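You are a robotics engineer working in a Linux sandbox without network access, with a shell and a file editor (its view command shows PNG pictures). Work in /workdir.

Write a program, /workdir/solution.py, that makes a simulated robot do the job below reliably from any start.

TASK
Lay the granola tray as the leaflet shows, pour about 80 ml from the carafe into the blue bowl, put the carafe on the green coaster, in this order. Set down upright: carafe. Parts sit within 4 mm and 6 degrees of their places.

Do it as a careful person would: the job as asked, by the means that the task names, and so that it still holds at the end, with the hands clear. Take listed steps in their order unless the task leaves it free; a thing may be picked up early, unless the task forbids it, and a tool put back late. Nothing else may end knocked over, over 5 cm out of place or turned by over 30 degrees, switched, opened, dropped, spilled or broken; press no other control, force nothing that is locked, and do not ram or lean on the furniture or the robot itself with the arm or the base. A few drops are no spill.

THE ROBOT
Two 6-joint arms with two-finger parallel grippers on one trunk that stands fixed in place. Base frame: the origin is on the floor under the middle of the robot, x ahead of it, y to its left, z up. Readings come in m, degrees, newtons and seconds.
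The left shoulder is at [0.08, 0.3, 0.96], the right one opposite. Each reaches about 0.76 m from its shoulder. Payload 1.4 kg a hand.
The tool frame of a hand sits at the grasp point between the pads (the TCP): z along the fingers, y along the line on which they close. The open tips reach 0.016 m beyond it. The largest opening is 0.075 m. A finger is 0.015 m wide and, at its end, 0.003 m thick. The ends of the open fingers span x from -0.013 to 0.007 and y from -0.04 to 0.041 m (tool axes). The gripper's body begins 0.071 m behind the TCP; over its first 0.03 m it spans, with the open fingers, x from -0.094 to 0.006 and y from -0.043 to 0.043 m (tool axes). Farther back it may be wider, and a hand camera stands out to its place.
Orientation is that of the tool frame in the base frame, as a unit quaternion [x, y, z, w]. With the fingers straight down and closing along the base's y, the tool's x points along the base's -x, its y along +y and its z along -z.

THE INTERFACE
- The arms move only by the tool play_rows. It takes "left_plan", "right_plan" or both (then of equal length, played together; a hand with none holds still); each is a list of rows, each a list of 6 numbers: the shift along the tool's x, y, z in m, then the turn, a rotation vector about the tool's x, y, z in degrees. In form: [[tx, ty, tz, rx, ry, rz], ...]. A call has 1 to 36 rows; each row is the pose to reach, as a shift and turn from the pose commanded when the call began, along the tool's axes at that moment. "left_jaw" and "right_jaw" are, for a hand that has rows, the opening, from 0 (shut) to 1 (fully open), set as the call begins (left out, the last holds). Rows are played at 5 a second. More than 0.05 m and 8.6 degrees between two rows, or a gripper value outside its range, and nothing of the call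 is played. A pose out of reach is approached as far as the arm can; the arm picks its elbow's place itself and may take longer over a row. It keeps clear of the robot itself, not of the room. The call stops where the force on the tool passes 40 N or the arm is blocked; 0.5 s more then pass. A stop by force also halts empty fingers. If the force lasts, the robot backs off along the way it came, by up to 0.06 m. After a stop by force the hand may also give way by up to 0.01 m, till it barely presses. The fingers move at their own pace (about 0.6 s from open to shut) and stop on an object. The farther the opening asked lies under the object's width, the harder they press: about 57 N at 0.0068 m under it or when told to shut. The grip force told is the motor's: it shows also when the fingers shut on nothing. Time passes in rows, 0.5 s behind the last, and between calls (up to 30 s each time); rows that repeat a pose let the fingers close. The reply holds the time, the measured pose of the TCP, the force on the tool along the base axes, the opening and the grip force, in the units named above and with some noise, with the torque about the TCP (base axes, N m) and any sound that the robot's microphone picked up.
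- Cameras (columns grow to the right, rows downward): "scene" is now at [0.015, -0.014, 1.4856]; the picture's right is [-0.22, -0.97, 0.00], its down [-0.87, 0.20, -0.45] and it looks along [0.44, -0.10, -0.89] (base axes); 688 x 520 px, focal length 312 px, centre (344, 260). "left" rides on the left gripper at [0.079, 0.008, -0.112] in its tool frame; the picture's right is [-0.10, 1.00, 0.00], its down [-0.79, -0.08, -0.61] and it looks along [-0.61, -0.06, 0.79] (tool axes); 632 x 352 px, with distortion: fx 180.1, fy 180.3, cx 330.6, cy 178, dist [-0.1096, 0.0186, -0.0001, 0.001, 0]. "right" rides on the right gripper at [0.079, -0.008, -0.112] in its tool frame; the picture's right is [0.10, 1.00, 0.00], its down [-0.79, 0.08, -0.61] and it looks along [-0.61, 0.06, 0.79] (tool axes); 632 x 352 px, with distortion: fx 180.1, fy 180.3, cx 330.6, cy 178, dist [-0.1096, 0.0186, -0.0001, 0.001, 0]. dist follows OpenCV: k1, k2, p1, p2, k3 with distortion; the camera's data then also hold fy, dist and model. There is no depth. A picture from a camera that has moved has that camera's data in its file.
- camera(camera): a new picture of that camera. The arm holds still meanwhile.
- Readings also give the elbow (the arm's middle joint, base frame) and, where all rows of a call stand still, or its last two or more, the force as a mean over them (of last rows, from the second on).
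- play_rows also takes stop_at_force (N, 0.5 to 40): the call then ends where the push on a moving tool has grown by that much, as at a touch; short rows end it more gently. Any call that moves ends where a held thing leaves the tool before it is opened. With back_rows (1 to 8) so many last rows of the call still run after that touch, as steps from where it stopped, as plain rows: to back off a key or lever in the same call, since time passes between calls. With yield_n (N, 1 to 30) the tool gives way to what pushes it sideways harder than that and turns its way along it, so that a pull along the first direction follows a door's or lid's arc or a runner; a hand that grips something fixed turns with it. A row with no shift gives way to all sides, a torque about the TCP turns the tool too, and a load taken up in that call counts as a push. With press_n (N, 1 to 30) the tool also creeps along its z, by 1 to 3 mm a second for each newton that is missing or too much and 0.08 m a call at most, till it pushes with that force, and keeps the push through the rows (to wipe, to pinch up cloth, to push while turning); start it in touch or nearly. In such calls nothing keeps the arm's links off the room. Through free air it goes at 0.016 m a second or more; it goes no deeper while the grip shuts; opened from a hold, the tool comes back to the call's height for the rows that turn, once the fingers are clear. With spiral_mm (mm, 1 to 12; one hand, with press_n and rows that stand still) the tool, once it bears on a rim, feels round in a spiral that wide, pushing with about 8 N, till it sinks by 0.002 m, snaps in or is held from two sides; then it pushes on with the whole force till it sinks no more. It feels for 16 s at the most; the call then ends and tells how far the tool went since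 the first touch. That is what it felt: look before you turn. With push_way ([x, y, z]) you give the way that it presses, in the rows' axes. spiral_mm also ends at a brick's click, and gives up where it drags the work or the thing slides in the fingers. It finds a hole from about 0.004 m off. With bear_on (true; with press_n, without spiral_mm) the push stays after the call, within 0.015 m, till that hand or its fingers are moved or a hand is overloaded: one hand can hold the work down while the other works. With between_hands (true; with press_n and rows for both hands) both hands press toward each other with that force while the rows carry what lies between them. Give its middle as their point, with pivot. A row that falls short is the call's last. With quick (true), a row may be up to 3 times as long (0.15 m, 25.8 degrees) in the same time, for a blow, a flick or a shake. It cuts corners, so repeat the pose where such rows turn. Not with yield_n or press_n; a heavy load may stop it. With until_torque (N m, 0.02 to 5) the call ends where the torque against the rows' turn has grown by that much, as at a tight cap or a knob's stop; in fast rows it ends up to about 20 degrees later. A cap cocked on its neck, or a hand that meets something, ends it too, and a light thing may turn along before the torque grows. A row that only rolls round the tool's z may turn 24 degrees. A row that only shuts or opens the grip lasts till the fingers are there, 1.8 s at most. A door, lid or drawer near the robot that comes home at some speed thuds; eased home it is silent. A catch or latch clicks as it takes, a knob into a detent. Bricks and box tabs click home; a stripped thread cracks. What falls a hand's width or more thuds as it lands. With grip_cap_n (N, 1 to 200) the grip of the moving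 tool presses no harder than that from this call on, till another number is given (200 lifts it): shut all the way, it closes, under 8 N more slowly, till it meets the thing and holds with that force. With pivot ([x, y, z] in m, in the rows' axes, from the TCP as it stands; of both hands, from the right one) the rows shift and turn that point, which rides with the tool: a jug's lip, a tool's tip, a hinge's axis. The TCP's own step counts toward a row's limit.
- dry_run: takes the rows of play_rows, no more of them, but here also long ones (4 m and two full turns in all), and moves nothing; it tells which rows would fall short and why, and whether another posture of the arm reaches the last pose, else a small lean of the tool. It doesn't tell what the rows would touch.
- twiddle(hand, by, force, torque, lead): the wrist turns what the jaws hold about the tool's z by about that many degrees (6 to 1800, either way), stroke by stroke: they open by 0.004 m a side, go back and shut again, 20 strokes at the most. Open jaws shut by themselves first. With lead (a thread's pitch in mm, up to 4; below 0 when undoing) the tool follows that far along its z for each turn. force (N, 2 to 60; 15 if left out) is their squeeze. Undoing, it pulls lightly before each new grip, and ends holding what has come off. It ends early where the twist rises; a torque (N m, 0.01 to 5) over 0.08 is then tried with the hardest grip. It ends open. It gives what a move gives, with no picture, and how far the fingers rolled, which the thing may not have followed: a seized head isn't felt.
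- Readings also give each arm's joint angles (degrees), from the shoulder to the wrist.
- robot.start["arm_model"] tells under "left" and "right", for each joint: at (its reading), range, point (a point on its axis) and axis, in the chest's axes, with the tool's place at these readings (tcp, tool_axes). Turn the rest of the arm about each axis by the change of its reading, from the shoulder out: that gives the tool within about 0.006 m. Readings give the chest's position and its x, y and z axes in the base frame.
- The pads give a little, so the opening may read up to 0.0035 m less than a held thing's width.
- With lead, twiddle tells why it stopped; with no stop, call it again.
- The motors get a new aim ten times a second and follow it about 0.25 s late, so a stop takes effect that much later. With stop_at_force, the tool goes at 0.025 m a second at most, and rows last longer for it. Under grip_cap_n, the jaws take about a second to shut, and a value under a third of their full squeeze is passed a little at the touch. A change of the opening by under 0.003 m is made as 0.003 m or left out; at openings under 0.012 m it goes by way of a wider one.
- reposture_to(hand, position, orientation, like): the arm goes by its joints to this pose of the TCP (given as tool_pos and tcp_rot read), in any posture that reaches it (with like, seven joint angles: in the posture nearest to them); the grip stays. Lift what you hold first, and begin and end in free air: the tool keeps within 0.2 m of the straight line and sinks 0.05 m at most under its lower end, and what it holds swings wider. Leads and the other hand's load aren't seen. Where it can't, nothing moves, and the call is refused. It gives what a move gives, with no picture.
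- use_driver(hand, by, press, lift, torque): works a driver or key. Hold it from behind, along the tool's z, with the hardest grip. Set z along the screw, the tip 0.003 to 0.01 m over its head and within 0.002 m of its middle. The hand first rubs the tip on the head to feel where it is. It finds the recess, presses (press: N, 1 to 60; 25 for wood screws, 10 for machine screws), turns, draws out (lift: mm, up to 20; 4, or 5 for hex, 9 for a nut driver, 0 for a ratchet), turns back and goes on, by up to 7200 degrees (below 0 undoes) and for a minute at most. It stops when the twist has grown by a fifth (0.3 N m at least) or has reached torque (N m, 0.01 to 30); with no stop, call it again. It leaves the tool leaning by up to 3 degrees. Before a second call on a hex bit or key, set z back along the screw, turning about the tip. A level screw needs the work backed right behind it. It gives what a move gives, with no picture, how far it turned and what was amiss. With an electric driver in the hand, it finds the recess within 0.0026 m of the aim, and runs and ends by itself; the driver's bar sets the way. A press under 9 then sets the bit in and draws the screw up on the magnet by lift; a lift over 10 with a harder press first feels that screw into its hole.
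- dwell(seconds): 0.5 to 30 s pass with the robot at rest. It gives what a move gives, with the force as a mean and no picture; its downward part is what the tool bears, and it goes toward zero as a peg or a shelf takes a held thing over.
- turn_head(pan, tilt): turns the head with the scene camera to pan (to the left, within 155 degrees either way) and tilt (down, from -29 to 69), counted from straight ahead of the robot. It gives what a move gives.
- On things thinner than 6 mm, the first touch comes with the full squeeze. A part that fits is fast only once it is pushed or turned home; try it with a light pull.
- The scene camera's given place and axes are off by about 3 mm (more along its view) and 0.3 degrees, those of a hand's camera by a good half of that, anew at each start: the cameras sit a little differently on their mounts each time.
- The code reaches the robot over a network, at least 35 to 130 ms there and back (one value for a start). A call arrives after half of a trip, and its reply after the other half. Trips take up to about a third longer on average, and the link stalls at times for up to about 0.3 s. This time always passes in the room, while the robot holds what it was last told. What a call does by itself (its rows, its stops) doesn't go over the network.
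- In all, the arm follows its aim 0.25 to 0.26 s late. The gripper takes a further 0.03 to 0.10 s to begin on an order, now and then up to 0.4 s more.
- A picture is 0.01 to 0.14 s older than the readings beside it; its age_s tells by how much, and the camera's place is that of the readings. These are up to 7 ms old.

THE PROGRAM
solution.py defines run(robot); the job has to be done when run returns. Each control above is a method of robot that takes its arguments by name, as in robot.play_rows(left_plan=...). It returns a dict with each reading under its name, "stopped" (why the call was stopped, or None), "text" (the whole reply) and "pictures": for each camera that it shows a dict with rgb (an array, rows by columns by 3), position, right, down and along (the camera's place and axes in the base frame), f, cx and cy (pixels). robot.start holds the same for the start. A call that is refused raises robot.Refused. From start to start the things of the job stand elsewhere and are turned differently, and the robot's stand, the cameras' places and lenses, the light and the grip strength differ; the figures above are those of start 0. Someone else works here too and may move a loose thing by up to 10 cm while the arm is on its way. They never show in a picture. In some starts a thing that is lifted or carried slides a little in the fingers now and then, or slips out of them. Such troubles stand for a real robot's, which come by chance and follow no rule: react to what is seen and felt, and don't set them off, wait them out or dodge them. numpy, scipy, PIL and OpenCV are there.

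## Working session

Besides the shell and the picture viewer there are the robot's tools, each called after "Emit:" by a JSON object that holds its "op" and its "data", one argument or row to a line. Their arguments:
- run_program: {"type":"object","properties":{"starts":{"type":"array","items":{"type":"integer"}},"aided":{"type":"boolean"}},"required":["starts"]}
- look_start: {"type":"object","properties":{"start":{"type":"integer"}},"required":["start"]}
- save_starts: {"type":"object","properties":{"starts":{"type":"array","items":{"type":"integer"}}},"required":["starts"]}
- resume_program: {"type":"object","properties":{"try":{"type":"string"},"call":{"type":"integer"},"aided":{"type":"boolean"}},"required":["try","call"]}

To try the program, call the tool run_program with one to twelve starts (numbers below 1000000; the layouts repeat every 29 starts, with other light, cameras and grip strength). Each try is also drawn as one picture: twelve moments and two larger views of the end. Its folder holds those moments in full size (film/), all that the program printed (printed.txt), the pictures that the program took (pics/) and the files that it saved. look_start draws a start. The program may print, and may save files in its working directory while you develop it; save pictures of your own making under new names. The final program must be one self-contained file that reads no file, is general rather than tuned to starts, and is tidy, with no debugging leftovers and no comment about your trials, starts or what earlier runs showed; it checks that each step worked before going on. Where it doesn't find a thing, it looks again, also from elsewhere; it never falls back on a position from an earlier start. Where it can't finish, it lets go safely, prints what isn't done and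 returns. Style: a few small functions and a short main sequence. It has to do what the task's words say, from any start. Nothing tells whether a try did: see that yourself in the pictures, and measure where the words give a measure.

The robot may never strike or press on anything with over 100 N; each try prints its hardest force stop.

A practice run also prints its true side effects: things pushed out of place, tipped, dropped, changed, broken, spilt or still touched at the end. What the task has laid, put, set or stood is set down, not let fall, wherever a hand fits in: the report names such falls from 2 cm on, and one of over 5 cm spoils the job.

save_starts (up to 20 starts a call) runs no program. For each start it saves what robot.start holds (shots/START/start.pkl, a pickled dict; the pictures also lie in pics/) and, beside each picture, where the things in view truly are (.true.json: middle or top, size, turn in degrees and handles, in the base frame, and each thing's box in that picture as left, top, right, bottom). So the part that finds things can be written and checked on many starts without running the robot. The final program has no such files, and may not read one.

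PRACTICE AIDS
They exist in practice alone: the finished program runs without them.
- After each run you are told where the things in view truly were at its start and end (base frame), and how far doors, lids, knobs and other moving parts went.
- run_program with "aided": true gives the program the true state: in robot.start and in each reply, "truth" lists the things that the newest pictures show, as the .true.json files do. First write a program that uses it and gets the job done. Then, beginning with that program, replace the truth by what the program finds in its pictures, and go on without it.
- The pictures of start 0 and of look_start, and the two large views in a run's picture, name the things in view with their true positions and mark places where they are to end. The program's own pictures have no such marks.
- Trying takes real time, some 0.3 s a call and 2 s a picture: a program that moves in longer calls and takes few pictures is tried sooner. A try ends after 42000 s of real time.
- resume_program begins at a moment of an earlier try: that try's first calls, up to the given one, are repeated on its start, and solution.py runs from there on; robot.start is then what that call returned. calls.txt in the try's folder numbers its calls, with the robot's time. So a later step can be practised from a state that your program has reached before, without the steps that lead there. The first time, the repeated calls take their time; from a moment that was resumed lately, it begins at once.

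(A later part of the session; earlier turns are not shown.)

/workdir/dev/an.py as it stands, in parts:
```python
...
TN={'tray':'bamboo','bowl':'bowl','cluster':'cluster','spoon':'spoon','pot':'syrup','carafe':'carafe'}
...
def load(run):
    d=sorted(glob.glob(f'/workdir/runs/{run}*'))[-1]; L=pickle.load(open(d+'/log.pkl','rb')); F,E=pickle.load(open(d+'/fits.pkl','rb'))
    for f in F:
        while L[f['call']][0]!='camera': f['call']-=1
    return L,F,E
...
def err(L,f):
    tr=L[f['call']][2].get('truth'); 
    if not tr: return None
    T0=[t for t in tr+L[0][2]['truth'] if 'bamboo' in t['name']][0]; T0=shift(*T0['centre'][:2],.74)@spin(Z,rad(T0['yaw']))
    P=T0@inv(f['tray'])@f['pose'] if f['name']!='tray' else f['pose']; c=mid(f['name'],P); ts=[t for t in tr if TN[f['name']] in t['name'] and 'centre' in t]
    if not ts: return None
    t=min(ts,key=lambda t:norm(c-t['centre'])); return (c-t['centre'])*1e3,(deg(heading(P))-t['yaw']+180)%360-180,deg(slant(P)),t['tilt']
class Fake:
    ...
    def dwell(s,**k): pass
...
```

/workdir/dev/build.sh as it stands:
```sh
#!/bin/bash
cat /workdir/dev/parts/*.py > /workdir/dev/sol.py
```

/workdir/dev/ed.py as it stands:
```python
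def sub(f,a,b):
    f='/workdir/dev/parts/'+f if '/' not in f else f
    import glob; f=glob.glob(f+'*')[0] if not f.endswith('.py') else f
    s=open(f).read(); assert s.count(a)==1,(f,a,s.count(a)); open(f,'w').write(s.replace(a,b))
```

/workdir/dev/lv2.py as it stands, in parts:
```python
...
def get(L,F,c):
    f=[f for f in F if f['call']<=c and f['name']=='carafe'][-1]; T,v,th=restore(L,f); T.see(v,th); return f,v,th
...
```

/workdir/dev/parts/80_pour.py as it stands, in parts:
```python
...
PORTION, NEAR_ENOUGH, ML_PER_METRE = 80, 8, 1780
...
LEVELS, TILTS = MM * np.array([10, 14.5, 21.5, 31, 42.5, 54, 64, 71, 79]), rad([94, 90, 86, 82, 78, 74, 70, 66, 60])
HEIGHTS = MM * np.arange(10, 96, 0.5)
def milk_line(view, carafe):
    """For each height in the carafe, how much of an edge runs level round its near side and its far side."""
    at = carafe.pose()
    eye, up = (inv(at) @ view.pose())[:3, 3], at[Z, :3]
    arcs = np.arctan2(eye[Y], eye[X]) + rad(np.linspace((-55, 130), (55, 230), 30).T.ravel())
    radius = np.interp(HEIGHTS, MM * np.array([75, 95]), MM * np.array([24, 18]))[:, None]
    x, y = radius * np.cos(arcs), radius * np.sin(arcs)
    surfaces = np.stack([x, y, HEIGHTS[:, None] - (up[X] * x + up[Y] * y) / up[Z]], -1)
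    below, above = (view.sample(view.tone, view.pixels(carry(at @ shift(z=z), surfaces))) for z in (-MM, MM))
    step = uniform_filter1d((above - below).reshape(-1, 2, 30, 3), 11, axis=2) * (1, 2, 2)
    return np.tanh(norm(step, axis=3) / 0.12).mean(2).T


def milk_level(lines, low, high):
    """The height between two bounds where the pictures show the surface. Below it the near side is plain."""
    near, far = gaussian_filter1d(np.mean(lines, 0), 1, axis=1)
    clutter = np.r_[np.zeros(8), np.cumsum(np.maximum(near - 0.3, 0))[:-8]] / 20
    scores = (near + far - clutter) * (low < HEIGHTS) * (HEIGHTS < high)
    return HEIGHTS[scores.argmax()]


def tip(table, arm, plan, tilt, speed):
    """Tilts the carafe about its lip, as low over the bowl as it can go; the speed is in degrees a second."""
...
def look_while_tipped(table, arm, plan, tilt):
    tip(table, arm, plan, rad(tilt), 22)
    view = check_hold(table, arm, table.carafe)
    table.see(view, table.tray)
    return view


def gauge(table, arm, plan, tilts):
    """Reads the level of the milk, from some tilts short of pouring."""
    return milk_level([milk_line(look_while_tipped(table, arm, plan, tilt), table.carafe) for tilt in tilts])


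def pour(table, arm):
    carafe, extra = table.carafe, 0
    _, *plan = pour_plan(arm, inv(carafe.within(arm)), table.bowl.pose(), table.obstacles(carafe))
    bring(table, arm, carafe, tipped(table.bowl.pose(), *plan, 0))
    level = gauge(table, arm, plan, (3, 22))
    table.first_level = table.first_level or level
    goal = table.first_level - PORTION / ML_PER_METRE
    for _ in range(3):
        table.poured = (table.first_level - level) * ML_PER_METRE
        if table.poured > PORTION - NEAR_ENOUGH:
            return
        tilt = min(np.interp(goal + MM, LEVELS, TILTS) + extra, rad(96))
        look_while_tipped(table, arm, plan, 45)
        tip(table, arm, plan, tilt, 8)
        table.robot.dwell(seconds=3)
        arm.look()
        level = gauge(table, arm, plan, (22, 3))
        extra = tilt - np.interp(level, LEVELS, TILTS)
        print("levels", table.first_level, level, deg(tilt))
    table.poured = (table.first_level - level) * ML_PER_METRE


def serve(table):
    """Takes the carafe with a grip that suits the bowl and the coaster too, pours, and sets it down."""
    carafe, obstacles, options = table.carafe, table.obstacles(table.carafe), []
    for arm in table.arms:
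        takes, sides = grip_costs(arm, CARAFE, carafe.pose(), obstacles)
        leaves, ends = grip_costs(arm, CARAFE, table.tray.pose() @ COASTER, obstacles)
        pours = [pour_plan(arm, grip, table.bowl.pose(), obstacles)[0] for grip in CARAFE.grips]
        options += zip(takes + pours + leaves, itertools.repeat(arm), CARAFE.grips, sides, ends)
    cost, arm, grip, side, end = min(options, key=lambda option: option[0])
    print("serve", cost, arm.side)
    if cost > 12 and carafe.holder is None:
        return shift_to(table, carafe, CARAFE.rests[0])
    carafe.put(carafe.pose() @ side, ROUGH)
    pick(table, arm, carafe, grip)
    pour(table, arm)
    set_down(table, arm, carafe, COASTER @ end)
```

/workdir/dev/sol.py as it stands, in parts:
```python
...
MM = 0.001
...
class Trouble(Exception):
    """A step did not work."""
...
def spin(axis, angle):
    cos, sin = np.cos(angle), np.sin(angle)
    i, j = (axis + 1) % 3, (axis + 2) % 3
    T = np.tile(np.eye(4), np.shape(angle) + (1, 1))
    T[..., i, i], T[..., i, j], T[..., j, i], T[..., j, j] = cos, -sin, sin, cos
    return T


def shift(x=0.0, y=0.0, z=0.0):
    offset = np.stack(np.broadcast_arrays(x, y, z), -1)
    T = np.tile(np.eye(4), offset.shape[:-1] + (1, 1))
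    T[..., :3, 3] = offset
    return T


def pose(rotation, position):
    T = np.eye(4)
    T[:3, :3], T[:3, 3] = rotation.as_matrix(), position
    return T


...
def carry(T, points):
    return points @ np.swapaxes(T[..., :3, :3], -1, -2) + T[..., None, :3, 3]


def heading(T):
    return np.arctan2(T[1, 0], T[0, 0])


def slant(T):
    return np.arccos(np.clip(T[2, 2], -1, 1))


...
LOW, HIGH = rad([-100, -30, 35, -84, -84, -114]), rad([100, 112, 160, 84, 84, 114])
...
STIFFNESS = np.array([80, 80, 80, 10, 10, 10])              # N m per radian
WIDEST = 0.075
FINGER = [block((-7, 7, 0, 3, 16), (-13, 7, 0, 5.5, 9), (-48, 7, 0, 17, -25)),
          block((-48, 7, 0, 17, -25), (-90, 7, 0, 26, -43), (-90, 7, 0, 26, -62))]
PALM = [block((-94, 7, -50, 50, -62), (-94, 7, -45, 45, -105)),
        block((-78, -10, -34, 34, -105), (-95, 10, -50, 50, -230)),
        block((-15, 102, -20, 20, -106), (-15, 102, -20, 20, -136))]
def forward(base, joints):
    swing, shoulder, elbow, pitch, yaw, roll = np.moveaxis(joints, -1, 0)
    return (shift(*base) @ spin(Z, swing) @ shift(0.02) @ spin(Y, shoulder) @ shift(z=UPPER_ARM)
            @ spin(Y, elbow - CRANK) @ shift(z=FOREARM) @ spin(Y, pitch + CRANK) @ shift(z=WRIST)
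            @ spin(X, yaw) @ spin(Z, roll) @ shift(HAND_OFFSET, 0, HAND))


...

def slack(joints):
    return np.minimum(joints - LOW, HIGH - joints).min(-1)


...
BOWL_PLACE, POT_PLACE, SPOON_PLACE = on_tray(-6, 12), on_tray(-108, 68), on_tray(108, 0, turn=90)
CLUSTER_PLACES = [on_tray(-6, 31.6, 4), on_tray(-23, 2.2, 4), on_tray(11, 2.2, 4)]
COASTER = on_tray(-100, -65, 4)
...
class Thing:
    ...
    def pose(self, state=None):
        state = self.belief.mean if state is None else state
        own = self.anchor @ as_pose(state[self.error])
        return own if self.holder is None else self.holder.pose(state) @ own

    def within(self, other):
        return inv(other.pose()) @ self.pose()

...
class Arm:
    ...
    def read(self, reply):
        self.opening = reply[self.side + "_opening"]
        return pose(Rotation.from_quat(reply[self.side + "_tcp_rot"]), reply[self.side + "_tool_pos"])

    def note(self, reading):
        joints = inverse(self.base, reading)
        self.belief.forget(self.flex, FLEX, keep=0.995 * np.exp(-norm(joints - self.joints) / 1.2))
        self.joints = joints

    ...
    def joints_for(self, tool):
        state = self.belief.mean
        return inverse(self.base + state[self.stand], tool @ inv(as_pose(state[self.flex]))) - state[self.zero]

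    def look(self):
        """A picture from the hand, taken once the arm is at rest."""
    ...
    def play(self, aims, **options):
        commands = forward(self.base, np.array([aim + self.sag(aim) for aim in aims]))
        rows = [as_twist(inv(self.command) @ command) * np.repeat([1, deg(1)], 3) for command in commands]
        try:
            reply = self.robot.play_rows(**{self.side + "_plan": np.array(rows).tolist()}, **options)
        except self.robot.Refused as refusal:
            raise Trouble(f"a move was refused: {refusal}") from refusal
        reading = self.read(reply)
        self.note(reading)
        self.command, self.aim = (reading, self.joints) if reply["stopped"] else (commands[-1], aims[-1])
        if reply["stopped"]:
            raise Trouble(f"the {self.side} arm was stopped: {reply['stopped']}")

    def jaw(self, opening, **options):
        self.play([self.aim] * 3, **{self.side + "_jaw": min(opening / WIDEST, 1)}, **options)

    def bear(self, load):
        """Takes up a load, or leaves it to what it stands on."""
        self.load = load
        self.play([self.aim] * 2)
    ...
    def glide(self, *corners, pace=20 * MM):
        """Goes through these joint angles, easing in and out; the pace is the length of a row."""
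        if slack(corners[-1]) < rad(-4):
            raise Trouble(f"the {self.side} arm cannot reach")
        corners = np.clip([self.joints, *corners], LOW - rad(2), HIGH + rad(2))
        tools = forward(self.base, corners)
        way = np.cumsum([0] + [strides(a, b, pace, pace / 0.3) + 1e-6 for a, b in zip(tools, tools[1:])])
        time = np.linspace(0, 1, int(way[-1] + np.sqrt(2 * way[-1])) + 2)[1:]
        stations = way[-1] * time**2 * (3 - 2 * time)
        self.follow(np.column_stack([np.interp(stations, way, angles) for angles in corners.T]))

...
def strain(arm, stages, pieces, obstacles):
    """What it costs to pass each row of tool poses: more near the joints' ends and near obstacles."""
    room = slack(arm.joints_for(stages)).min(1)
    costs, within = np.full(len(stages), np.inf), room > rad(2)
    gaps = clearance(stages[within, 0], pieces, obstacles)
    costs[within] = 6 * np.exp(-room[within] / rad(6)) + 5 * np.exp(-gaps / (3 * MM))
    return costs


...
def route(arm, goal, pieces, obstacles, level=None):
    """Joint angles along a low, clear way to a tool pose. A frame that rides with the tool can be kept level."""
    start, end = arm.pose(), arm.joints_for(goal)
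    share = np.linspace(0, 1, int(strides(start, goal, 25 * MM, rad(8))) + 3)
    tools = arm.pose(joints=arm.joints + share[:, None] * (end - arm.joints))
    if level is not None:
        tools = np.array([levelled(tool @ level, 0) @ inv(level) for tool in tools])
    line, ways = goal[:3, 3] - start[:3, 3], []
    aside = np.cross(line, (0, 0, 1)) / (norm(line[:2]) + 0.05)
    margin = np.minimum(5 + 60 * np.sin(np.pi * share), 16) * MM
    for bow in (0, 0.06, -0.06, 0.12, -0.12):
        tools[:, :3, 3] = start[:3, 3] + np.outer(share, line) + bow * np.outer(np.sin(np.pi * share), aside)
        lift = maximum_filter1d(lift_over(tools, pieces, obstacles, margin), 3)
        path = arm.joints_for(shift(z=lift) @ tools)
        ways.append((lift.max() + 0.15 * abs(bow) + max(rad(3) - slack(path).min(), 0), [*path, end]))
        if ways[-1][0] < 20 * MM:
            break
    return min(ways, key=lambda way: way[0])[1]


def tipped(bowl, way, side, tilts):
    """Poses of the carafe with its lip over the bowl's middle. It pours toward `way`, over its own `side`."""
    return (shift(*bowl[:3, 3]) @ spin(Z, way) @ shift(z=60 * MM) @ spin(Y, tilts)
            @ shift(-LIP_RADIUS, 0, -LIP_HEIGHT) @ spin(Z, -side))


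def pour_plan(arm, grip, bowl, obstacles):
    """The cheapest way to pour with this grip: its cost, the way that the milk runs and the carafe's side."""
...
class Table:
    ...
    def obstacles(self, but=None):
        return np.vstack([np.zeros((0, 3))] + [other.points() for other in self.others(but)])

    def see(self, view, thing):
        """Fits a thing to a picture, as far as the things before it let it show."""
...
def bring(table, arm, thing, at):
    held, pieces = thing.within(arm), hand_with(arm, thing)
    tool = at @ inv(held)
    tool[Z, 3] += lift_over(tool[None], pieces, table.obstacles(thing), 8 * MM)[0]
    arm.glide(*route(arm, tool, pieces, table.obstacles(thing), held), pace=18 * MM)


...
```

View /workdir/dev/a.png

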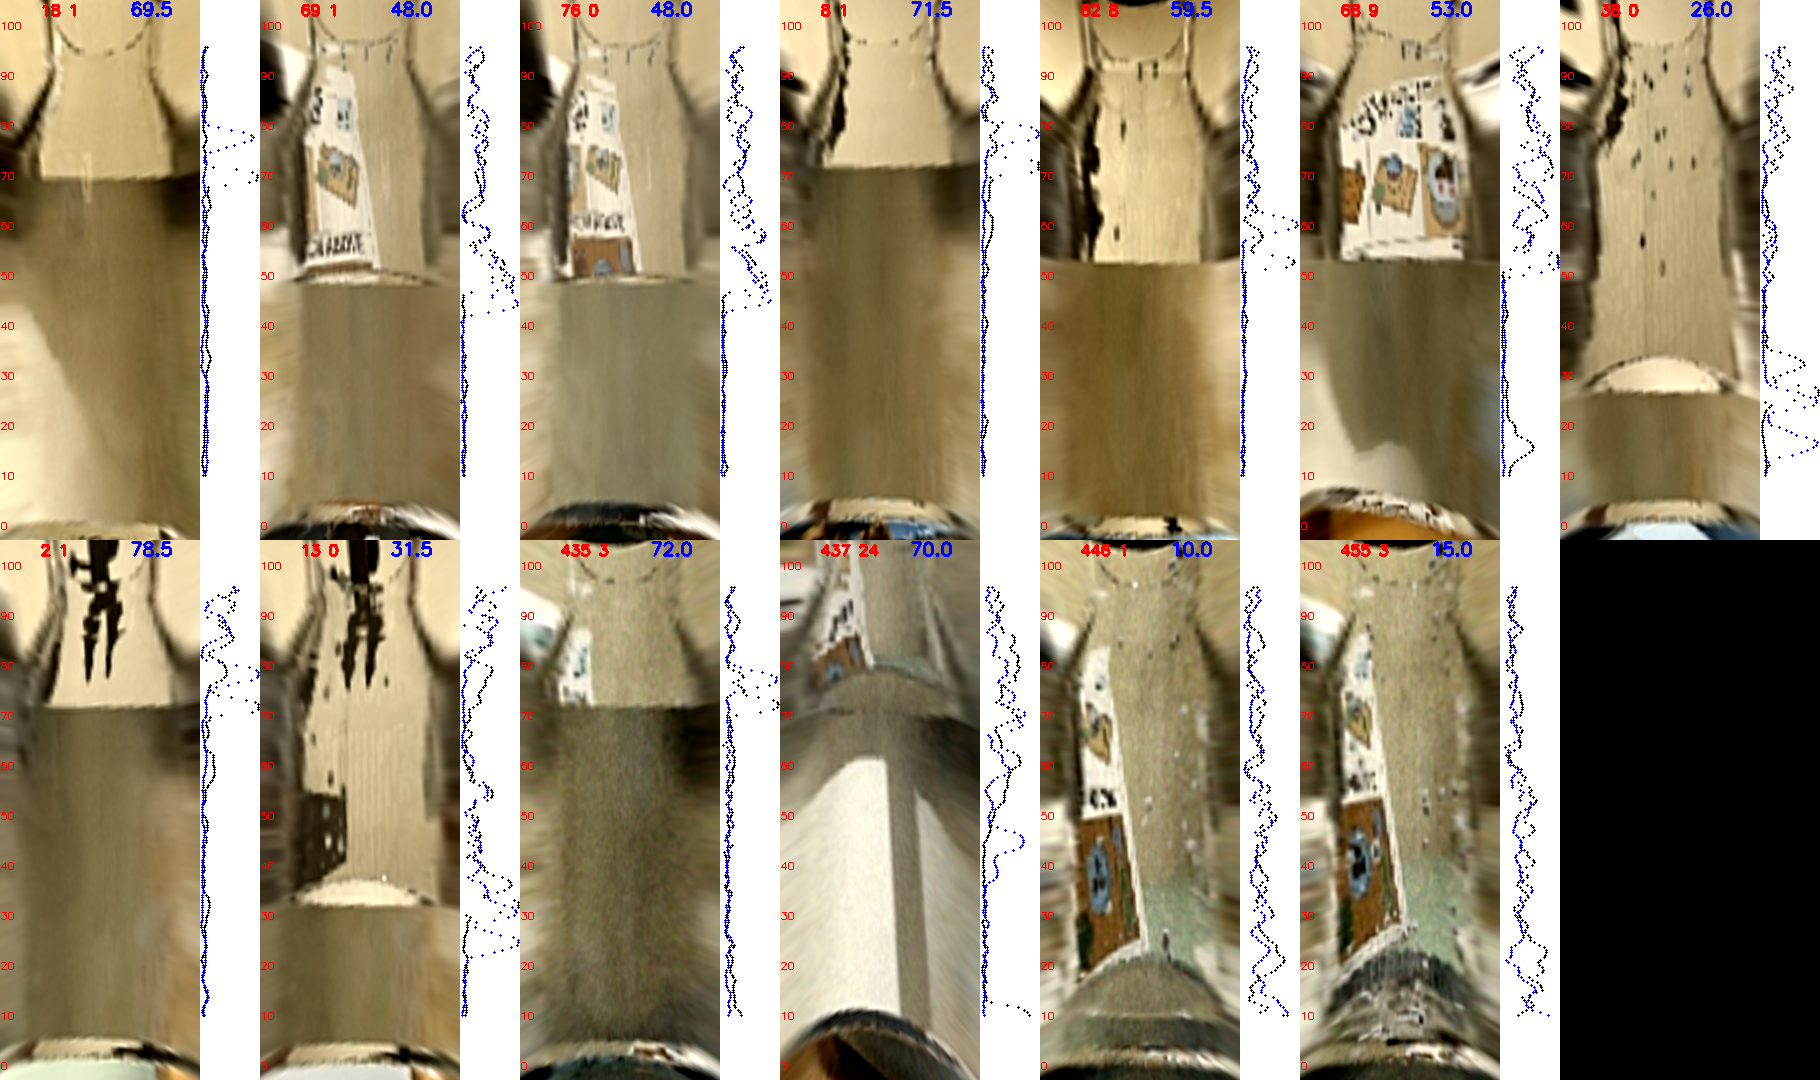

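```bash
cd /workdir/dev; python - <<'E'
from ed import sub
sub('80','''    return np.tanh(norm(step, axis=3) / 0.12).mean(2).T
''','''    near, far = np.tanh(norm(step, axis=3) / 0.12).mean(2).T
    return near, np.where(HEIGHTS < eye @ up / up[Z] - 8 * MM, far, near)
''')
sub('80','''def gauge(table, arm, plan, tilts):
    """Reads the level of the milk, from some tilts short of pouring."""
    return milk_level([milk_line(look_while_tipped(table, arm, plan, tilt), table.carafe) for tilt in tilts])
''','''def gauge(table, arm, plan, tilts):
    """Looks at the milk from some tilts short of pouring."""
    return [milk_line(look_while_tipped(table, arm, plan, tilt), table.carafe) for tilt in tilts]
''')
s=open('parts/80_pour.py').read(); i=s.index('def pour(table'); j=s.index('def serve(')
s=s[:i]+'''def pour(table, arm):
    """Tilts the carafe as far as leaves the right level in it, reads the level, and tops up if need be."""
    carafe, extra = table.carafe, 0
    _, *plan = pour_plan(arm, inv(carafe.within(arm)), table.bowl.pose(), table.obstacles(carafe))
    lines = [milk_line(arm.look(), carafe)]
    bring(table, arm, carafe, tipped(table.bowl.pose(), *plan, 0))
    level = milk_level(lines + gauge(table, arm, plan, [2]), 0 if table.first_level else 45 * MM, 1)
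    table.first_level = table.first_level or level
    goal = table.first_level - PORTION / ML_PER_METRE
    for _ in range(3):
        table.poured = (table.first_level - level) * ML_PER_METRE
        if table.poured > PORTION - NEAR_ENOUGH:
            return
        tilt = min(np.interp(goal + MM, LEVELS, TILTS) + extra, rad(96))
        look_while_tipped(table, arm, plan, 45)
        tip(table, arm, plan, tilt, 8)
        table.robot.dwell(seconds=3)
        table.see(arm.look(), table.tray)
        level = milk_level(gauge(table, arm, plan, [10, 0]), 0, level + 3 * MM)
        extra = tilt - np.interp(level, LEVELS, TILTS)
        print("levels", table.first_level, level, deg(tilt))
    table.poured = (table.first_level - level) * ML_PER_METRE


'''+s[j:]
open('parts/80_pour.py','w').write(s)
sub('10','''def slack(joints):
    return np.minimum(joints - LOW, HIGH - joints).min(-1)
''','''def slack(base, joints):
    """How far an arm is from its joints' ends and, with 4 mm for a degree, from the robot's own body."""
    outside = np.abs(carry(forward(base, joints), np.vstack(PALM)) - BODY_MIDDLE) - BODY_REACH
    return np.minimum(np.minimum(joints - LOW, HIGH - joints).min(-1), rad(outside.max(-1).min(-1) / (4 * MM)))
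''')
sub('10','WIDEST = 0.075\n','BODY_MIDDLE, BODY_REACH = (0, 0, 0.93), (0.16, 0.42, 0.08)\nWIDEST = 0.075\n')
sub('40','if slack(corners[-1]) < rad(-4):','if slack(self.base, corners[-1]) < rad(-4):')
sub('50','room = slack(arm.joints_for(stages)).min(1)','room = slack(arm.base, arm.joints_for(stages)).min(1)')
sub('50','max(rad(3) - slack(path).min(), 0)','max(rad(3) - slack(arm.base, path).min(), 0)')
sub('40','''        try:
            reply = self.robot.play_rows(**{self.side + "_plan": np.array(rows).tolist()}, **options)
        except self.robot.Refused as refusal:
            raise Trouble(f"a move was refused: {refusal}") from refusal
        reading = self.read(reply)
        self.note(reading)
        self.command, self.aim = (reading, self.joints) if reply["stopped"] else (commands[-1], aims[-1])
        if reply["stopped"]:
            raise Trouble(f"the {self.side} arm was stopped: {reply['stopped']}")
''','''        try:
            reply = self.robot.play_rows(**{self.side + "_plan": np.array(rows).tolist()}, **options)
        except self.robot.Refused as refusal:
            raise Trouble(f"a move was refused: {refusal}") from refusal
        reading = self.read(reply)
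        self.note(reading)
        fault = reply["stopped"] or "out of reach" in reply["text"] and "it fell short"
        self.command, self.aim = (reading, self.joints) if fault else (commands[-1], aims[-1])
        if fault and not reply["stopped"]:
            with suppress(self.robot.Refused):
                self.robot.reposture_to(hand=self.side, position=reply[self.side + "_tool_pos"],
                                        orientation=reply[self.side + "_tcp_rot"], like=reply[self.side + "_joint angles"])
        if fault:
            raise Trouble(f"the {self.side} arm was stopped: {fault}")
''')
E
./build.sh; python lv2.py 015:18,69,76 017:8,62,68 018:38 020:2,13 021_start0:435,437,446,455 2>&1 | tail -3; python - <<'E'
from lv2 import *
for a in '015:18,69,76 017:8,62,68 018:38 020:2,13 021_start0:435,437,446,455'.split():
    run,cs=a.split(':'); L,F,E=load(run)
    for c in cs.split(','):
        f,v,th=get(L,F,int(c)); print(run,c,1e3*milk_level([milk_line(v,th)],0,1),end=' | ')
E
python an.py 021_start0 cluster,bowl,pot,spoon 368 392 | cut -c1-1500; cat lay.py
```

```text
015 18 69.5 | 015 69 48.0 | 015 76 48.5 | 017 8 71.50000000000001 | 017 62 52.5 | 017 68 53.5 | 018 38 26.000000000000004 | 020 2 71.50000000000001 | 020 13 31.5 | 021_start0 435 72.00000000000001 | 021_start0 437 70.0 | 021_start0 446 10.0 | 021_start0 455 15.0 | 370 pot 66/78  [0.5 0.8 2.7] 
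== look_over [] | 372 bowl 56/60  [ 1.8 -0.4  0.6] | 372 spoo 76/79  [0.7 1.6 2.1] y0.0 | 372 pot 26/39  [-0.5  0.6  2.6] | 372 clus 16/20  [ 3.2  0.6 -0.4] | 372 clus 12/18  [2.9 0.3 0.4] | 372 clus 23/24  [ 0.5 -0.3  1. ] | 374 bowl 56/69  [ 1.6 -0.4  0.7] | 374 spoo 113/118  [1.1 0.9 1.8] y-0.0 | 374 pot 3/34 FAIL [-0.4  0.4  2.6] | 374 clus 13/13  [ 2.6  0.7 -0.4] | 374 clus - FAIL [2.9 0.2 0.4] | 374 clus 13/15  [ 0.5 -0.4  1. ] | 376 bowl 55/60  [ 1.6 -0.4  0.6] | 376 spoo 57/57  [1.1 1.  1.7] y-0.1 | 376 pot - FAIL [-0.4  0.4  2.6] | 376 clus 14/14  [ 2.4  0.9 -0.5] | 376 clus 11/15  [2.7 0.2 0.4] | 376 clus 11/15  [ 0.5 -0.3  1. ] 
== survey ['cluster'] 
== pick ['right', 'cluster'] | 382 clus 19/22  [ 2.7  1.2 -0.5] | 385 clus 18/20  [ 2.5  1.  -0.5] | 388 clus 14/17  [-2.5 -0.9 -0.5] | 390 clus 13/14  [-2.9 -0.1 -0.4]
from ev1 import *
import json,glob
def layout(s):
    T={}
    for f in glob.glob(f'/workdir/shots/{s}/pics/*.true.json'):
        for t in json.load(open(f))['things']:
            if 'centre' in t: T[(t['name'],tuple(t['centre']))]=t
    get=lambda n,z=.744:[tp(t,z) for t in T.values() if n in t['name']]
    L={K.name:get(n,.74 if K is TRAY else .744) for n,K in KIND.items()}
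    lf=get('breakfast leaflet',.74)
    L['leaflet']=[lf[0]@spin(Z,rad(90))@shift(-.0965)] if lf else [shift(carry(L['tray'][0],TRAY.solid)[:,0].max()+.03,L['tray'][0][1,3],.74)]
    st=pickle.load(open(f'/workdir/shots/{s}/start.pkl','rb')); B=Belief()
    return L,[Arm(Fake(st),B,h) for h in ('left','right')]
KS={K.name:K for K in list(KIND.values())+[LEAFLET]}
def obst(L,skip): return np.vstack([carry(T,KS[n].solid) for n,Ts in L.items() for i,T in enumerate(Ts) if (n,i)!=skip])
def at(x,y,z=10,t=0): return shift(x*MM,y*MM,z*MM)@spin(Z,rad(t))
def desc(tool,arm): q=arm.joints_for(tool); return 's%.0f'%deg(slack(q))
if __name__=='__main__':
  for s in range(29):
    L,arms=layout(s); T=L['tray'][0]; line=str(s); t0=time.time()
    slots=sorted([(-6,31.7),(-22.8,2),(11,2)],key=lambda p:-norm((T@at(*p))[:2,3]-(0.06,float(sys.argv[1]))))
    co=at(-100,-65,12)
    while len(L['cluster'])<3: L['cluster'].append(L['cluster'][0]@shift(0,.07*len(L['cluster'])))
    for n,i,g,rel in [('bowl',0,at(-6,12),[]),*[('cluster',i,at(*p,14),[co]) for i,p in enumerate(slots)],
        ('spoon',0,at(108,0,10,90),[at(x,y,11,t+u) for x,y,t in [(-32,-82,0),(-52,-58,-26),(-86,-4,72)] for u in (0,180)]+[at(108,0,10,-90)]),('pot',0,at(-108,68),[co]),('carafe',0,co,[at(40,-80)])]:
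        K=KS[n]; line+=' |'
        for leg in range(3):
            O=obst(L,(n,i)); r=first_leg(arms,K,[L[n][i],T@g],O)
            if r[0]>7: r=first_leg(arms,K,[L[n][i],*[T@x for x in rel],T@g],O)
            c,arm,grip,a,b=r; line+=' %s%.0f:%.0f'%(arm.side[0].upper(),deg(np.arccos(-grip[2,2])),min(c,99)); L[n][i]=b
            if norm((b-T@g)[:3,3])<.001 and (K.headings is None or abs(heading(inv(b)@T@g))<.01): break
    print(line)
```

```bash
cd /workdir/dev; cat > score.py <<'E'
"""true errors of the laid parts, from the last truth in the log"""
from an import *
PL={'bowl':[BOWL_PLACE],'cluster':CLUSTER_PLACES,'spoon':[SPOON_PLACE],'syrup':[POT_PLACE],'carafe':[COASTER]}
def state(L,upto=None):
    out={}; T0=None
    for i,(n,k,r) in enumerate(L[:upto]):
        tr=r.get('truth') or []
        for t in tr:
            if 'bamboo' in t['name']: T0=shift(*t['centre'][:2],.74)@spin(Z,rad(t['yaw']))
        for t in tr:
            for nm,ps in PL.items():
                if nm in t['name'] and 'centre' in t and T0 is not None:
                    c=(inv(T0)@[*t['centre'],1])[:3]; j=int(np.argmin([norm(c[:2]-p[:2,3]) for p in ps])); e=(c-ps[j][:3,3])*1e3
                    if nm=='cluster' and norm(e[:2])>16: continue
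                    out[nm,j]=(e,(t['yaw']-deg(heading(T0@ps[j]))+180)%360-180,t['tilt'],i)
    return out
def line(o): return ' '.join('%s(%.0f,%.0f)%s%s%s'%(n[:2],*e[:2],'y%.0f'%y if n=='spoon' else '','t%.0f'%t if t>2 else '','!' if norm(e[:2])>3.3 else '') for (n,j),(e,y,t,i) in sorted(o.items()))
if __name__=='__main__':
  for run in sys.argv[1:]:
    for d in sorted(glob.glob(f'/workdir/runs/{run}*'),key=lambda d:int(d.split('start')[-1])):
        L,F,E=load(d.split('/')[-1]+'/'); print(d.split('/')[-1],len(L),line(state(L)),'| picks',''.join(r[0][0].upper()+r[1][:2]+' ' for c,n,r in E if n=='pick'))
        for c,n,r in E:
            if n in('TROUBLE pick','TROUBLE set_down','TROUBLE pour','TROUBLE survey','TROUBLE let_go'): print('     ',c,n[8:],r[:110])
        for c,n,r in E:
            if n=='pour':
                i=[i for i,x in enumerate(L) if i>c and x[0]=='dwell' and x[1]['seconds']==3]
                for i in i[:1]:
                    f=[f for f in F if f['call']>i][0]; held=[g for g in F if g['call']<i and g['name']=='carafe'][-1]; s=int(r[0]=='right')
                    P=f['tools'][s]@inv(held['tools'][s])@held['pose']; print('      pour at',i,'believed %.1f'%deg(slant(P)),'true',[t['tilt'] for t in L[f['call']][2]['truth'] if t['name']=='carafe'],'at45 %.1f/%.0f'%err(L,held)[2:],'before',line({k:v for k,v in state(L,c).items() if k[0]=='cluster'}))
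E
sed -i "s#glob.glob(f'/workdir/runs/{run}\*'))\[-1\]; L=#glob.glob(f'/workdir/runs/{run}'+'*'*(run[-1]!='/')))[-1]; L=#" an.py; python score.py 021; cat ../runs/021_start0/calls.txt | head -3; ls ../runs/021_start0
```

```text
021_start0 896 bo(2,1) ca(-2,5)! cl(-1,3) cl(-4,2)! cl(-1,-1) sp(1,-1)y-1 sy(1,-0) | picks Lbo Rcl Lcl Rcl Lcl Rcl Rsp Rsp Rsp Rpo Rcl Rca Rca Rca Rca Rca Rca 
      294 set_down the right arm was stopped: stopped in row 4 (right hand): the held thing left the tool; the commanded pose is 
      820 pick the carafe is not where it was
      846 survey not found: carafe
      870 survey not found: carafe
      894 survey not found: carafe
      pour at 441 believed 22.5 true [21] at45 44.7/44 before cl(-1,2) cl(-3,2)! cl(-1,-1)
      pour at 523 believed 21.9 true [21] at45 43.5/42 before cl(-1,3) cl(-4,2)! cl(-1,-1)
      pour at 614 believed 22.3 true [22] at45 45.5/46 before cl(-1,3) cl(-4,2)! cl(-1,-1)
      pour at 692 believed 22.2 true [23] at45 45.1/46 before cl(-1,3) cl(-4,2)! cl(-1,-1)
      pour at 769 believed 22.2 true [24] at45 43.4/46 before cl(-1,3) cl(-4,2)! cl(-1,-1)
021_start1 252 bo(-0,-2) ca(511,6)! cl(-3,-1) cl(-1,-1) cl(-1,-1) sp(94,-139)y-162t6! sy(530,12)! | picks Lbo Lcl Lcl Rcl Rsp Rsp Rsp Rsp Rsp Rsp Rsp 
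      199 set_down the spoon is no longer seen in the fingers
      205 survey the right arm was stopped: stopped in row 3 (right hand): the arm was blocked (arm near the robot's body); the
      207 survey the right arm was stopped: stopped in row 3 (right hand): the force on the tool passed its limit at 63 N (the 
      214 pick the spoon is not where it was
      226 pick the spoon is not where it was
      226 let_go the right arm cannot reach
      232 pick the spoon is not where it was
      232 let_go the right arm cannot reach
      238 pick the spoon is not where it was
      238 let_go the right arm cannot reach
      244 pick the spoon is not where it was
      244 let_go the right arm cannot reach
      250 pick the spoon is not where it was
      250 let_go the right arm cannot reach
021_start3 404 bo(-0,-2) ca(566,99)! cl(1,-2) cl(2,-2) cl(1,-2) sp(216,99)y-161! sy(550,110)! | picks Lbo Lcl Lcl Lcl Lcl Lcl Rsp Rsp Rsp Rsp Rsp Rsp Rsp Rsp Rsp 
      129 set_down the cluster is not where it was set down
      163 pick the cluster is not where it was
      261 pick the fingers missed the spoon
      279 pick the fingers missed the spoon
      295 pick the fingers missed the spoon
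      313 pick the fingers missed the spoon
      330 pick the fingers missed the spoon
      345 pick the fingers missed the spoon
      363 pick the fingers missed the spoon
      382 pick the fingers missed the spoon
      400 pick the fingers missed the spoon
1 4.2 s play_rows
2 8.3 s play_rows
3 9.5 s turn_head
calls.txt
film
film.png
fits.pkl
log.pkl
marks.pkl
pics
printed.txt
solution.py
```

Emit:
{"op": "run_program", "data": {
  "starts": [1,3,2,4],
  "aided": true
}}

```text
start 1: the program ran to its end; ended at 168 s after 49 calls; force stops 0; side effects: none; picture: runs/022_start1/film.png
truly, at the start (base frame, m): blue bowl middle [0.458, 0.287, 0.768], turned -79.0 degrees; breakfast spoon middle [0.332, -0.368, 0.754], turned -171.0 degrees; syrup pot middle [0.419, -0.47, 0.766], turned 99.0 degrees; large granola cluster middle [0.304, 0.375, 0.755], turned -79.0 degrees; large granola cluster middle [0.298, 0.302, 0.755], turned -29.0 degrees; large granola cluster middle [0.331, 0.238, 0.755], turned 21.0 degrees; bamboo granola tray middle [0.346, -0.048, 0.75], turned -91.0 degrees; carafe middle [0.278, -0.508, 0.8], turned 99.0 degrees; green coaster top [0.282, 0.053, 0.752], turned 89.0 degrees; breakfast parts tray middle [0.391, 0.32, 0.745], turned -79.0 degrees; breakfast fittings tray middle [0.344, -0.442, 0.745], turned 99.0 degrees; breakfast leaflet middle [0.684, -0.045, 0.873], turned -92.0 degrees
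truly, at the end (base frame, m): blue bowl middle [0.458, 0.287, 0.768], turned -79.0 degrees; breakfast spoon middle [0.332, -0.368, 0.754], turned -171.0 degrees; syrup pot middle [0.419, -0.47, 0.766], turned 99.0 degrees; large granola cluster middle [0.304, 0.375, 0.755], turned -79.0 degrees; large granola cluster middle [0.298, 0.302, 0.755], turned -29.0 degrees; large granola cluster middle [0.331, 0.238, 0.755], turned 21.0 degrees; bamboo granola tray middle [0.346, -0.048, 0.75], turned -91.0 degrees; carafe middle [0.278, -0.508, 0.8], turned 99.0 degrees; green coaster top [0.282, 0.053, 0.752], turned 89.0 degrees; breakfast fittings tray middle [0.344, -0.442, 0.745], turned 99.0 degrees; breakfast parts tray middle [0.391, 0.32, 0.745], turned -79.0 degrees
the left arm cannot reach; looking again
the left arm cannot reach; looking again
the left arm cannot reach; looking again
the left arm cannot reach; looking again
the left arm cannot reach; looking again
the left arm cannot reach; looking again
the left arm cannot reach; looking again
the left arm cannot reach; looking again
the left arm cannot reach; looking again
Not done: lay the tray, pour the milk, put the carafe on the coaster (it did not work with the bowl)

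start 3: the program ran to its end; ended at 699 s after 412 calls; force stops 0; side effects: none; picture: runs/022_start3/film.png
truly, at the start (base frame, m): blue bowl middle [0.545, 0.39, 0.768], turned -88.0 degrees; breakfast spoon middle [0.573, -0.227, 0.754], turned 177.0 degrees; syrup pot middle [0.638, -0.345, 0.766], turned 87.0 degrees; large granola cluster middle [0.407, 0.499, 0.755], turned -88.0 degrees; large granola cluster middle [0.389, 0.429, 0.755], turned -38.0 degrees; large granola cluster middle [0.412, 0.36, 0.755], turned 12.0 degrees; bamboo granola tray middle [0.517, 0.118, 0.75], turned -97.0 degrees; carafe middle [0.492, -0.353, 0.8], turned 87.0 degrees; green coaster top [0.465, 0.225, 0.752], turned 83.0 degrees; breakfast parts tray middle [0.484, 0.433, 0.745], turned -88.0 degrees; breakfast fittings tray middle [0.57, -0.302, 0.745], turned 87.0 degrees; breakfast leaflet middle [0.779, 0.095, 0.873], turned -92.0 degrees
truly, at the end (base frame, m): blue bowl middle [0.528, 0.124, 0.772], turned -117.0 degrees; breakfast spoon middle [0.506, 0.008, 0.758], turned -7.0 degrees; syrup pot middle [0.598, 0.216, 0.77], turned 180.0 degrees; large granola cluster middle [0.52, 0.14, 0.763], turned 130.0 degrees; large granola cluster middle [0.516, 0.107, 0.763], turned -53.0 degrees; large granola cluster middle [0.547, 0.121, 0.763], turned -57.0 degrees; bamboo granola tray middle [0.517, 0.118, 0.75], turned -97.0 degrees; carafe middle [0.462, 0.223, 0.808], turned 173.0 degrees; green coaster top [0.465, 0.225, 0.752], turned 83.0 degrees
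the pot is not where it was; looking again
serve 5.190558521290759 right
levels 0.076 0.036000000000000004 81.63263312164142
levels 0.076 0.0285 83.00439667806546
85 ml poured

start 2: the program ran to its end; ended at 677 s after 417 calls; force stops 0; side effects: none; picture: runs/022_start2/film.png
truly, at the start (base frame, m): blue bowl middle [0.553, 0.187, 0.768], turned -84.0 degrees; breakfast spoon middle [0.429, -0.445, 0.754], turned -105.0 degrees; syrup pot middle [0.558, -0.407, 0.766], turned 165.0 degrees; large granola cluster middle [0.407, 0.287, 0.755], turned -84.0 degrees; large granola cluster middle [0.395, 0.216, 0.755], turned -34.0 degrees; large granola cluster middle [0.422, 0.149, 0.755], turned 16.0 degrees; bamboo granola tray middle [0.482, -0.097, 0.75], turned -92.0 degrees; carafe middle [0.535, -0.551, 0.8], turned 165.0 degrees; green coaster top [0.421, 0.005, 0.752], turned 88.0 degrees; breakfast parts tray middle [0.489, 0.226, 0.745], turned -84.0 degrees; breakfast fittings tray middle [0.501, -0.464, 0.745], turned 165.0 degrees; breakfast leaflet middle [0.793, -0.165, 0.873], turned -86.0 degrees
truly, at the end (base frame, m): blue bowl middle [0.495, -0.092, 0.772], turned -68.0 degrees; breakfast spoon middle [0.429, -0.445, 0.754], turned -105.0 degrees; syrup pot middle [0.558, -0.407, 0.766], turned 165.0 degrees; large granola cluster middle [0.411, 0.283, 0.755], turned -73.0 degrees; large granola cluster middle [0.483, -0.116, 0.763], turned -42.0 degrees; large granola cluster middle [0.511, -0.094, 0.763], turned -29.0 degrees; bamboo granola tray middle [0.483, -0.099, 0.75], turned -92.0 degrees; carafe middle [0.535, -0.551, 0.8], turned 165.0 degrees; green coaster top [0.421, 0.003, 0.752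], turned 88.0 degrees
the left arm was stopped: stopped in row 3 (left hand): the held thing left the tool; the commanded pose is now the measured one; looking again
the left arm was stopped: stopped in row 4 (left hand): the held thing left the tool; the commanded pose is now the measured one; looking again
the cluster is no longer seen in the fingers; looking again
not found: cluster; looking again
the cluster is not where it was; looking again
the cluster is not where it was; looking again
Not done: lay the tray, pour the milk, put the carafe on the coaster (it did not work with the cluster)

start 4: the program ran to its end; ended at 625 s after 403 calls; force stops 0; side effects: none; picture: runs/022_start4/film.png
truly, at the start (base frame, m): blue bowl middle [0.566, 0.174, 0.768], turned -87.0 degrees; breakfast spoon middle [0.461, -0.534, 0.754], turned 1.0 degrees; syrup pot middle [0.388, -0.421, 0.766], turned -89.0 degrees; large granola cluster middle [0.425, 0.282, 0.755], turned -87.0 degrees; large granola cluster middle [0.409, 0.211, 0.755], turned -37.0 degrees; large granola cluster middle [0.433, 0.143, 0.755], turned 13.0 degrees; bamboo granola tray middle [0.458, -0.113, 0.75], turned -81.0 degrees; carafe middle [0.533, -0.402, 0.8], turned -89.0 degrees; green coaster top [0.378, -0.024, 0.752], turned 99.0 degrees; breakfast parts tray middle [0.504, 0.216, 0.745], turned -87.0 degrees; breakfast fittings tray middle [0.459, -0.459, 0.745], turned -89.0 degrees; breakfast leaflet middle [0.776, -0.175, 0.873], turned -94.0 degrees
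truly, at the end (base frame, m): blue bowl middle [0.47, -0.102, 0.772], turned -116.0 degrees; breakfast spoon middle [0.476, -0.218, 0.758], turned 9.0 degrees; syrup pot middle [0.512, 0.006, 0.77], turned 50.0 degrees; large granola cluster middle [0.457, -0.089, 0.763], turned 101.0 degrees; large granola cluster middle [0.462, -0.122, 0.763], turned -26.0 degrees; large granola cluster middle [0.489, -0.099, 0.763], turned -26.0 degrees; bamboo granola tray middle [0.46, -0.111, 0.75], turned -81.0 degrees; carafe middle [0.381, -0.028, 0.808], turned -31.0 degrees; green coaster top [0.38, -0.022, 0.752], turned 99.0 degrees; breakfast fittings tray middle [0.459, -0.459, 0.745], turned -89.0 degrees
serve 0.4641140244935112 right
levels 0.0795 0.029500000000000002 80.41524181729359
89 ml poured
```

```bash
cd /workdir/dev; python score.py 022 | grep -v "cannot reach"; cat > moved.py <<'E'
"""when things moved while not held"""
from an import *
for run in sys.argv[1:]:
  for d in sorted(glob.glob(f'/workdir/runs/{run}*')):
    L,F,E=load(d.split('/')[-1]+'/'); last={}; out=[]
    for i,(n,k,r) in enumerate(L):
        ev=[e for e in E if e[0]<i and e[1] in('pick','set_down','release','survey','pour','let_go','look_over')]; ev=ev[-1] if ev else (0,'',[])
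        for t in r.get('truth') or []:
            nm=[k for k,v in TN.items() if v in t['name']]
            if nm and nm[0]!='cluster' and 'centre' in t:
                nm=nm[0]; c=np.array(t['centre'])
                if nm in last and norm((c-last[nm][0])[:2])>.0013:
                    mine=[e for e in E if last[nm][1]-40<e[0]<i and e[1] in('pick','set_down','release','pour') and (nm in e[2] or e[1]=='pour' and nm=='carafe')]
                    if not mine: out.append('%s %d-%d %s %s%s'%(nm,last[nm][1],i,((c-last[nm][0])[:2]*1e3).round(),ev[1],ev[2][:2]))
                last[nm]=c,i
    print(d.split('/')[-1],' | '.join(out))
E
python moved.py 021_start0 022; python an.py 022_start2 cluster 40 200 | cut -c1-420
```

```text
022_start1 50 bo(-331,94)! ca(561,5)! sp(212,-8)y-170! sy(529,12)! | picks Lbo Lbo Lbo Lbo Lbo Lbo Lbo Lbo Lbo 
022_start2 418 bo(-1,-0) ca(550,133)! cl(0,-4)! cl(6,-2)! sp(240,-42)y-103! sy(413,18)! | picks Lbo Rcl Lcl Lcl Lcl Rcl Rcl Rcl Rcl Rcl 
      104 pick the left arm was stopped: stopped in row 3 (left hand): the held thing left the tool; the commanded pose is no
      126 pick the left arm was stopped: stopped in row 4 (left hand): the held thing left the tool; the commanded pose is no
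      312 pick the cluster is no longer seen in the fingers
      341 survey not found: cluster
      364 pick the cluster is not where it was
      415 pick the cluster is not where it was
022_start3 413 bo(-1,-2) ca(2,-2)! cl(-1,-2) cl(1,-2) cl(0,-2) sp(3,2)y0! sy(1,0) | picks Lbo Lcl Lcl Lcl Rsp Lsp Rpo Lpo Lpo Rca 
      301 pick the pot is not where it was
      pour at 369 believed 81.1 true [81] at45 46.5/46 before cl(-2,-2) cl(2,-3)! cl(1,-1)
022_start4 404 bo(-1,-1) ca(6,-0)! cl(-1,-1) cl(1,-2) cl(0,-2) sp(0,-1)y0 sy(1,2) | picks Lbo Rcl Lcl Rcl Lcl Rcl Rsp Rpo Rpo Rca 
      pour at 373 believed 79.9 true [83] at45 43.8/47 before cl(-1,-1) cl(1,-2) cl(-1,-2)
== survey ['cluster'] | 47 clus 24/24  [-0.2  1.7  0.6] | 47 clus 23/24  [0.3 3.  0.6] | 47 clus 23/24  [-0.6  2.3  0.5] 
== pick ['right', 'cluster'] | 56 clus 26/28  [-0.4  1.4  0. ] | 61 clus 31/32  [-0.1  1.5 -0.2] | 66 clus 36/37  [-0.   1.4 -0.2] | 71 clus 28/29  [-0.   1.7 -0.2] | 74 clus* 27/29  [2.1 2.6 1.7] t2/1 
== set_down ['right', 'cluster'] | 76 clus* 28/30  [ 1.7 -0.4 -3. ] t1/2 | 78 clus* 28/30  [ 2.9  0.8 -1.5] t1/3 | 81 clus* 17/18  [ 3.4  0.8 -1.7] t1/3 | 84 clus* - FAIL [ 3.7  1.6 -1.8] t0/2 
== release ['right', 'cluster', 'tray'] | 90 clus 28/28  [ 1.7  1.9 -0.7] 
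== survey ['cluster'] | 93 clus 24/24  [0.3 2.9 0.6] | 93 clus 24/24  [-0.6  2.8  0.5] 
== pick ['left', 'cluster'] | 96 clus 26/27  [-1.   2.3  1.4] | 99 clus 30/31  [-1.   2.3  1.3] | 103 clus 35/37  [-0.9  2.3  1.1] 
== TROUBLE pick the left arm was stopped: stopped in row 3 (left hand): the held thing left the tool; the commanded pose is now the measured one 
== let_go ['cluster'] 
== survey ['cluster'] | 109 clus 23/24  [-0.6  3.1  0.6] | 109 clus 24/24  [-0.7  2.7  0.5] 
== pick ['left', 'cluster'] | 112 clus 26/27  [-1.1  2.8  1. ] | 116 clus 30/31  [-0.9  2.9  1. ] | 122 clus 36/37  [-0.8  2.9  0.5] | 124 clus 22/27  [-0.7  3.1  0.4] 
== TROUBLE pick the left arm was stopped: stopped in row 4 (left hand): the held thing left the tool; the commanded pose is now the measured one 
== let_go ['cluster'] 
== survey ['cluster'] | 132 clus 24/24  [-0.7  2.7  0.5] | 132 clus 23/24  [-0.1  3.1  0.6] 
== pick ['left', 'cluster'] | 135 clus 27/27  [-0.2  2.5  0.6] | 142 clus 30/31  [-0.2  2.5  0.5] | 147 clus 37/37  [-0.3  2.6  0.5] | 149 clus 22/26  [-2.5  1.7  0.5] | 152 clus* 24/25  [-1.6  3.1  0.4] t1/0 
== set_down ['left', 'cluster'] | 154 clus* 14/26  [-0.9  0.4  0.6] t1/1 | 156 clus* 16/26  [-0.6  1.3  0.3] | 162 clus* 14/26  [-0.5  1.2 -0.8] t0/2 | 165 clus* 19/26  [-0.3  1.2 -0.7] 
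== release ['left', 'cluster', 'tray'] | 171 clus 26/27  [0.6 1.7 0.3] 
== survey ['cluster'] | 175 clus 23/24  [0.1 3.1 0.6] 
== pick ['right', 'cluster'] | 178 clus 23/26  [ 0.7  1.  -0.2] | 189 clus 28/30  [ 0.8  0.8 -0.4] | 194 clus 31/37  [-0.2  0.7 -0.4] | 196 clus 21/26  [-0.1  0.  -0.4] | 199 clus* 23/26  [ 0.6 -0.7 -0.3] t2/2 
== set_down ['right', 'cluster']Traceback (most recent call last):
  File "/workdir/dev/moved.py", line 13, in <module>
    mine=[e for e in E if last[nm][1]-40<e[0]<i and e[1] in('pick','set_down','release','pour') and (nm in e[2] or e[1]=='pour' and nm=='carafe')]
                                                                                                     ^^^^^^^^^^
ValueError: The truth value of an array with more than one element is ambiguous. Use a.any() or a.all()
```

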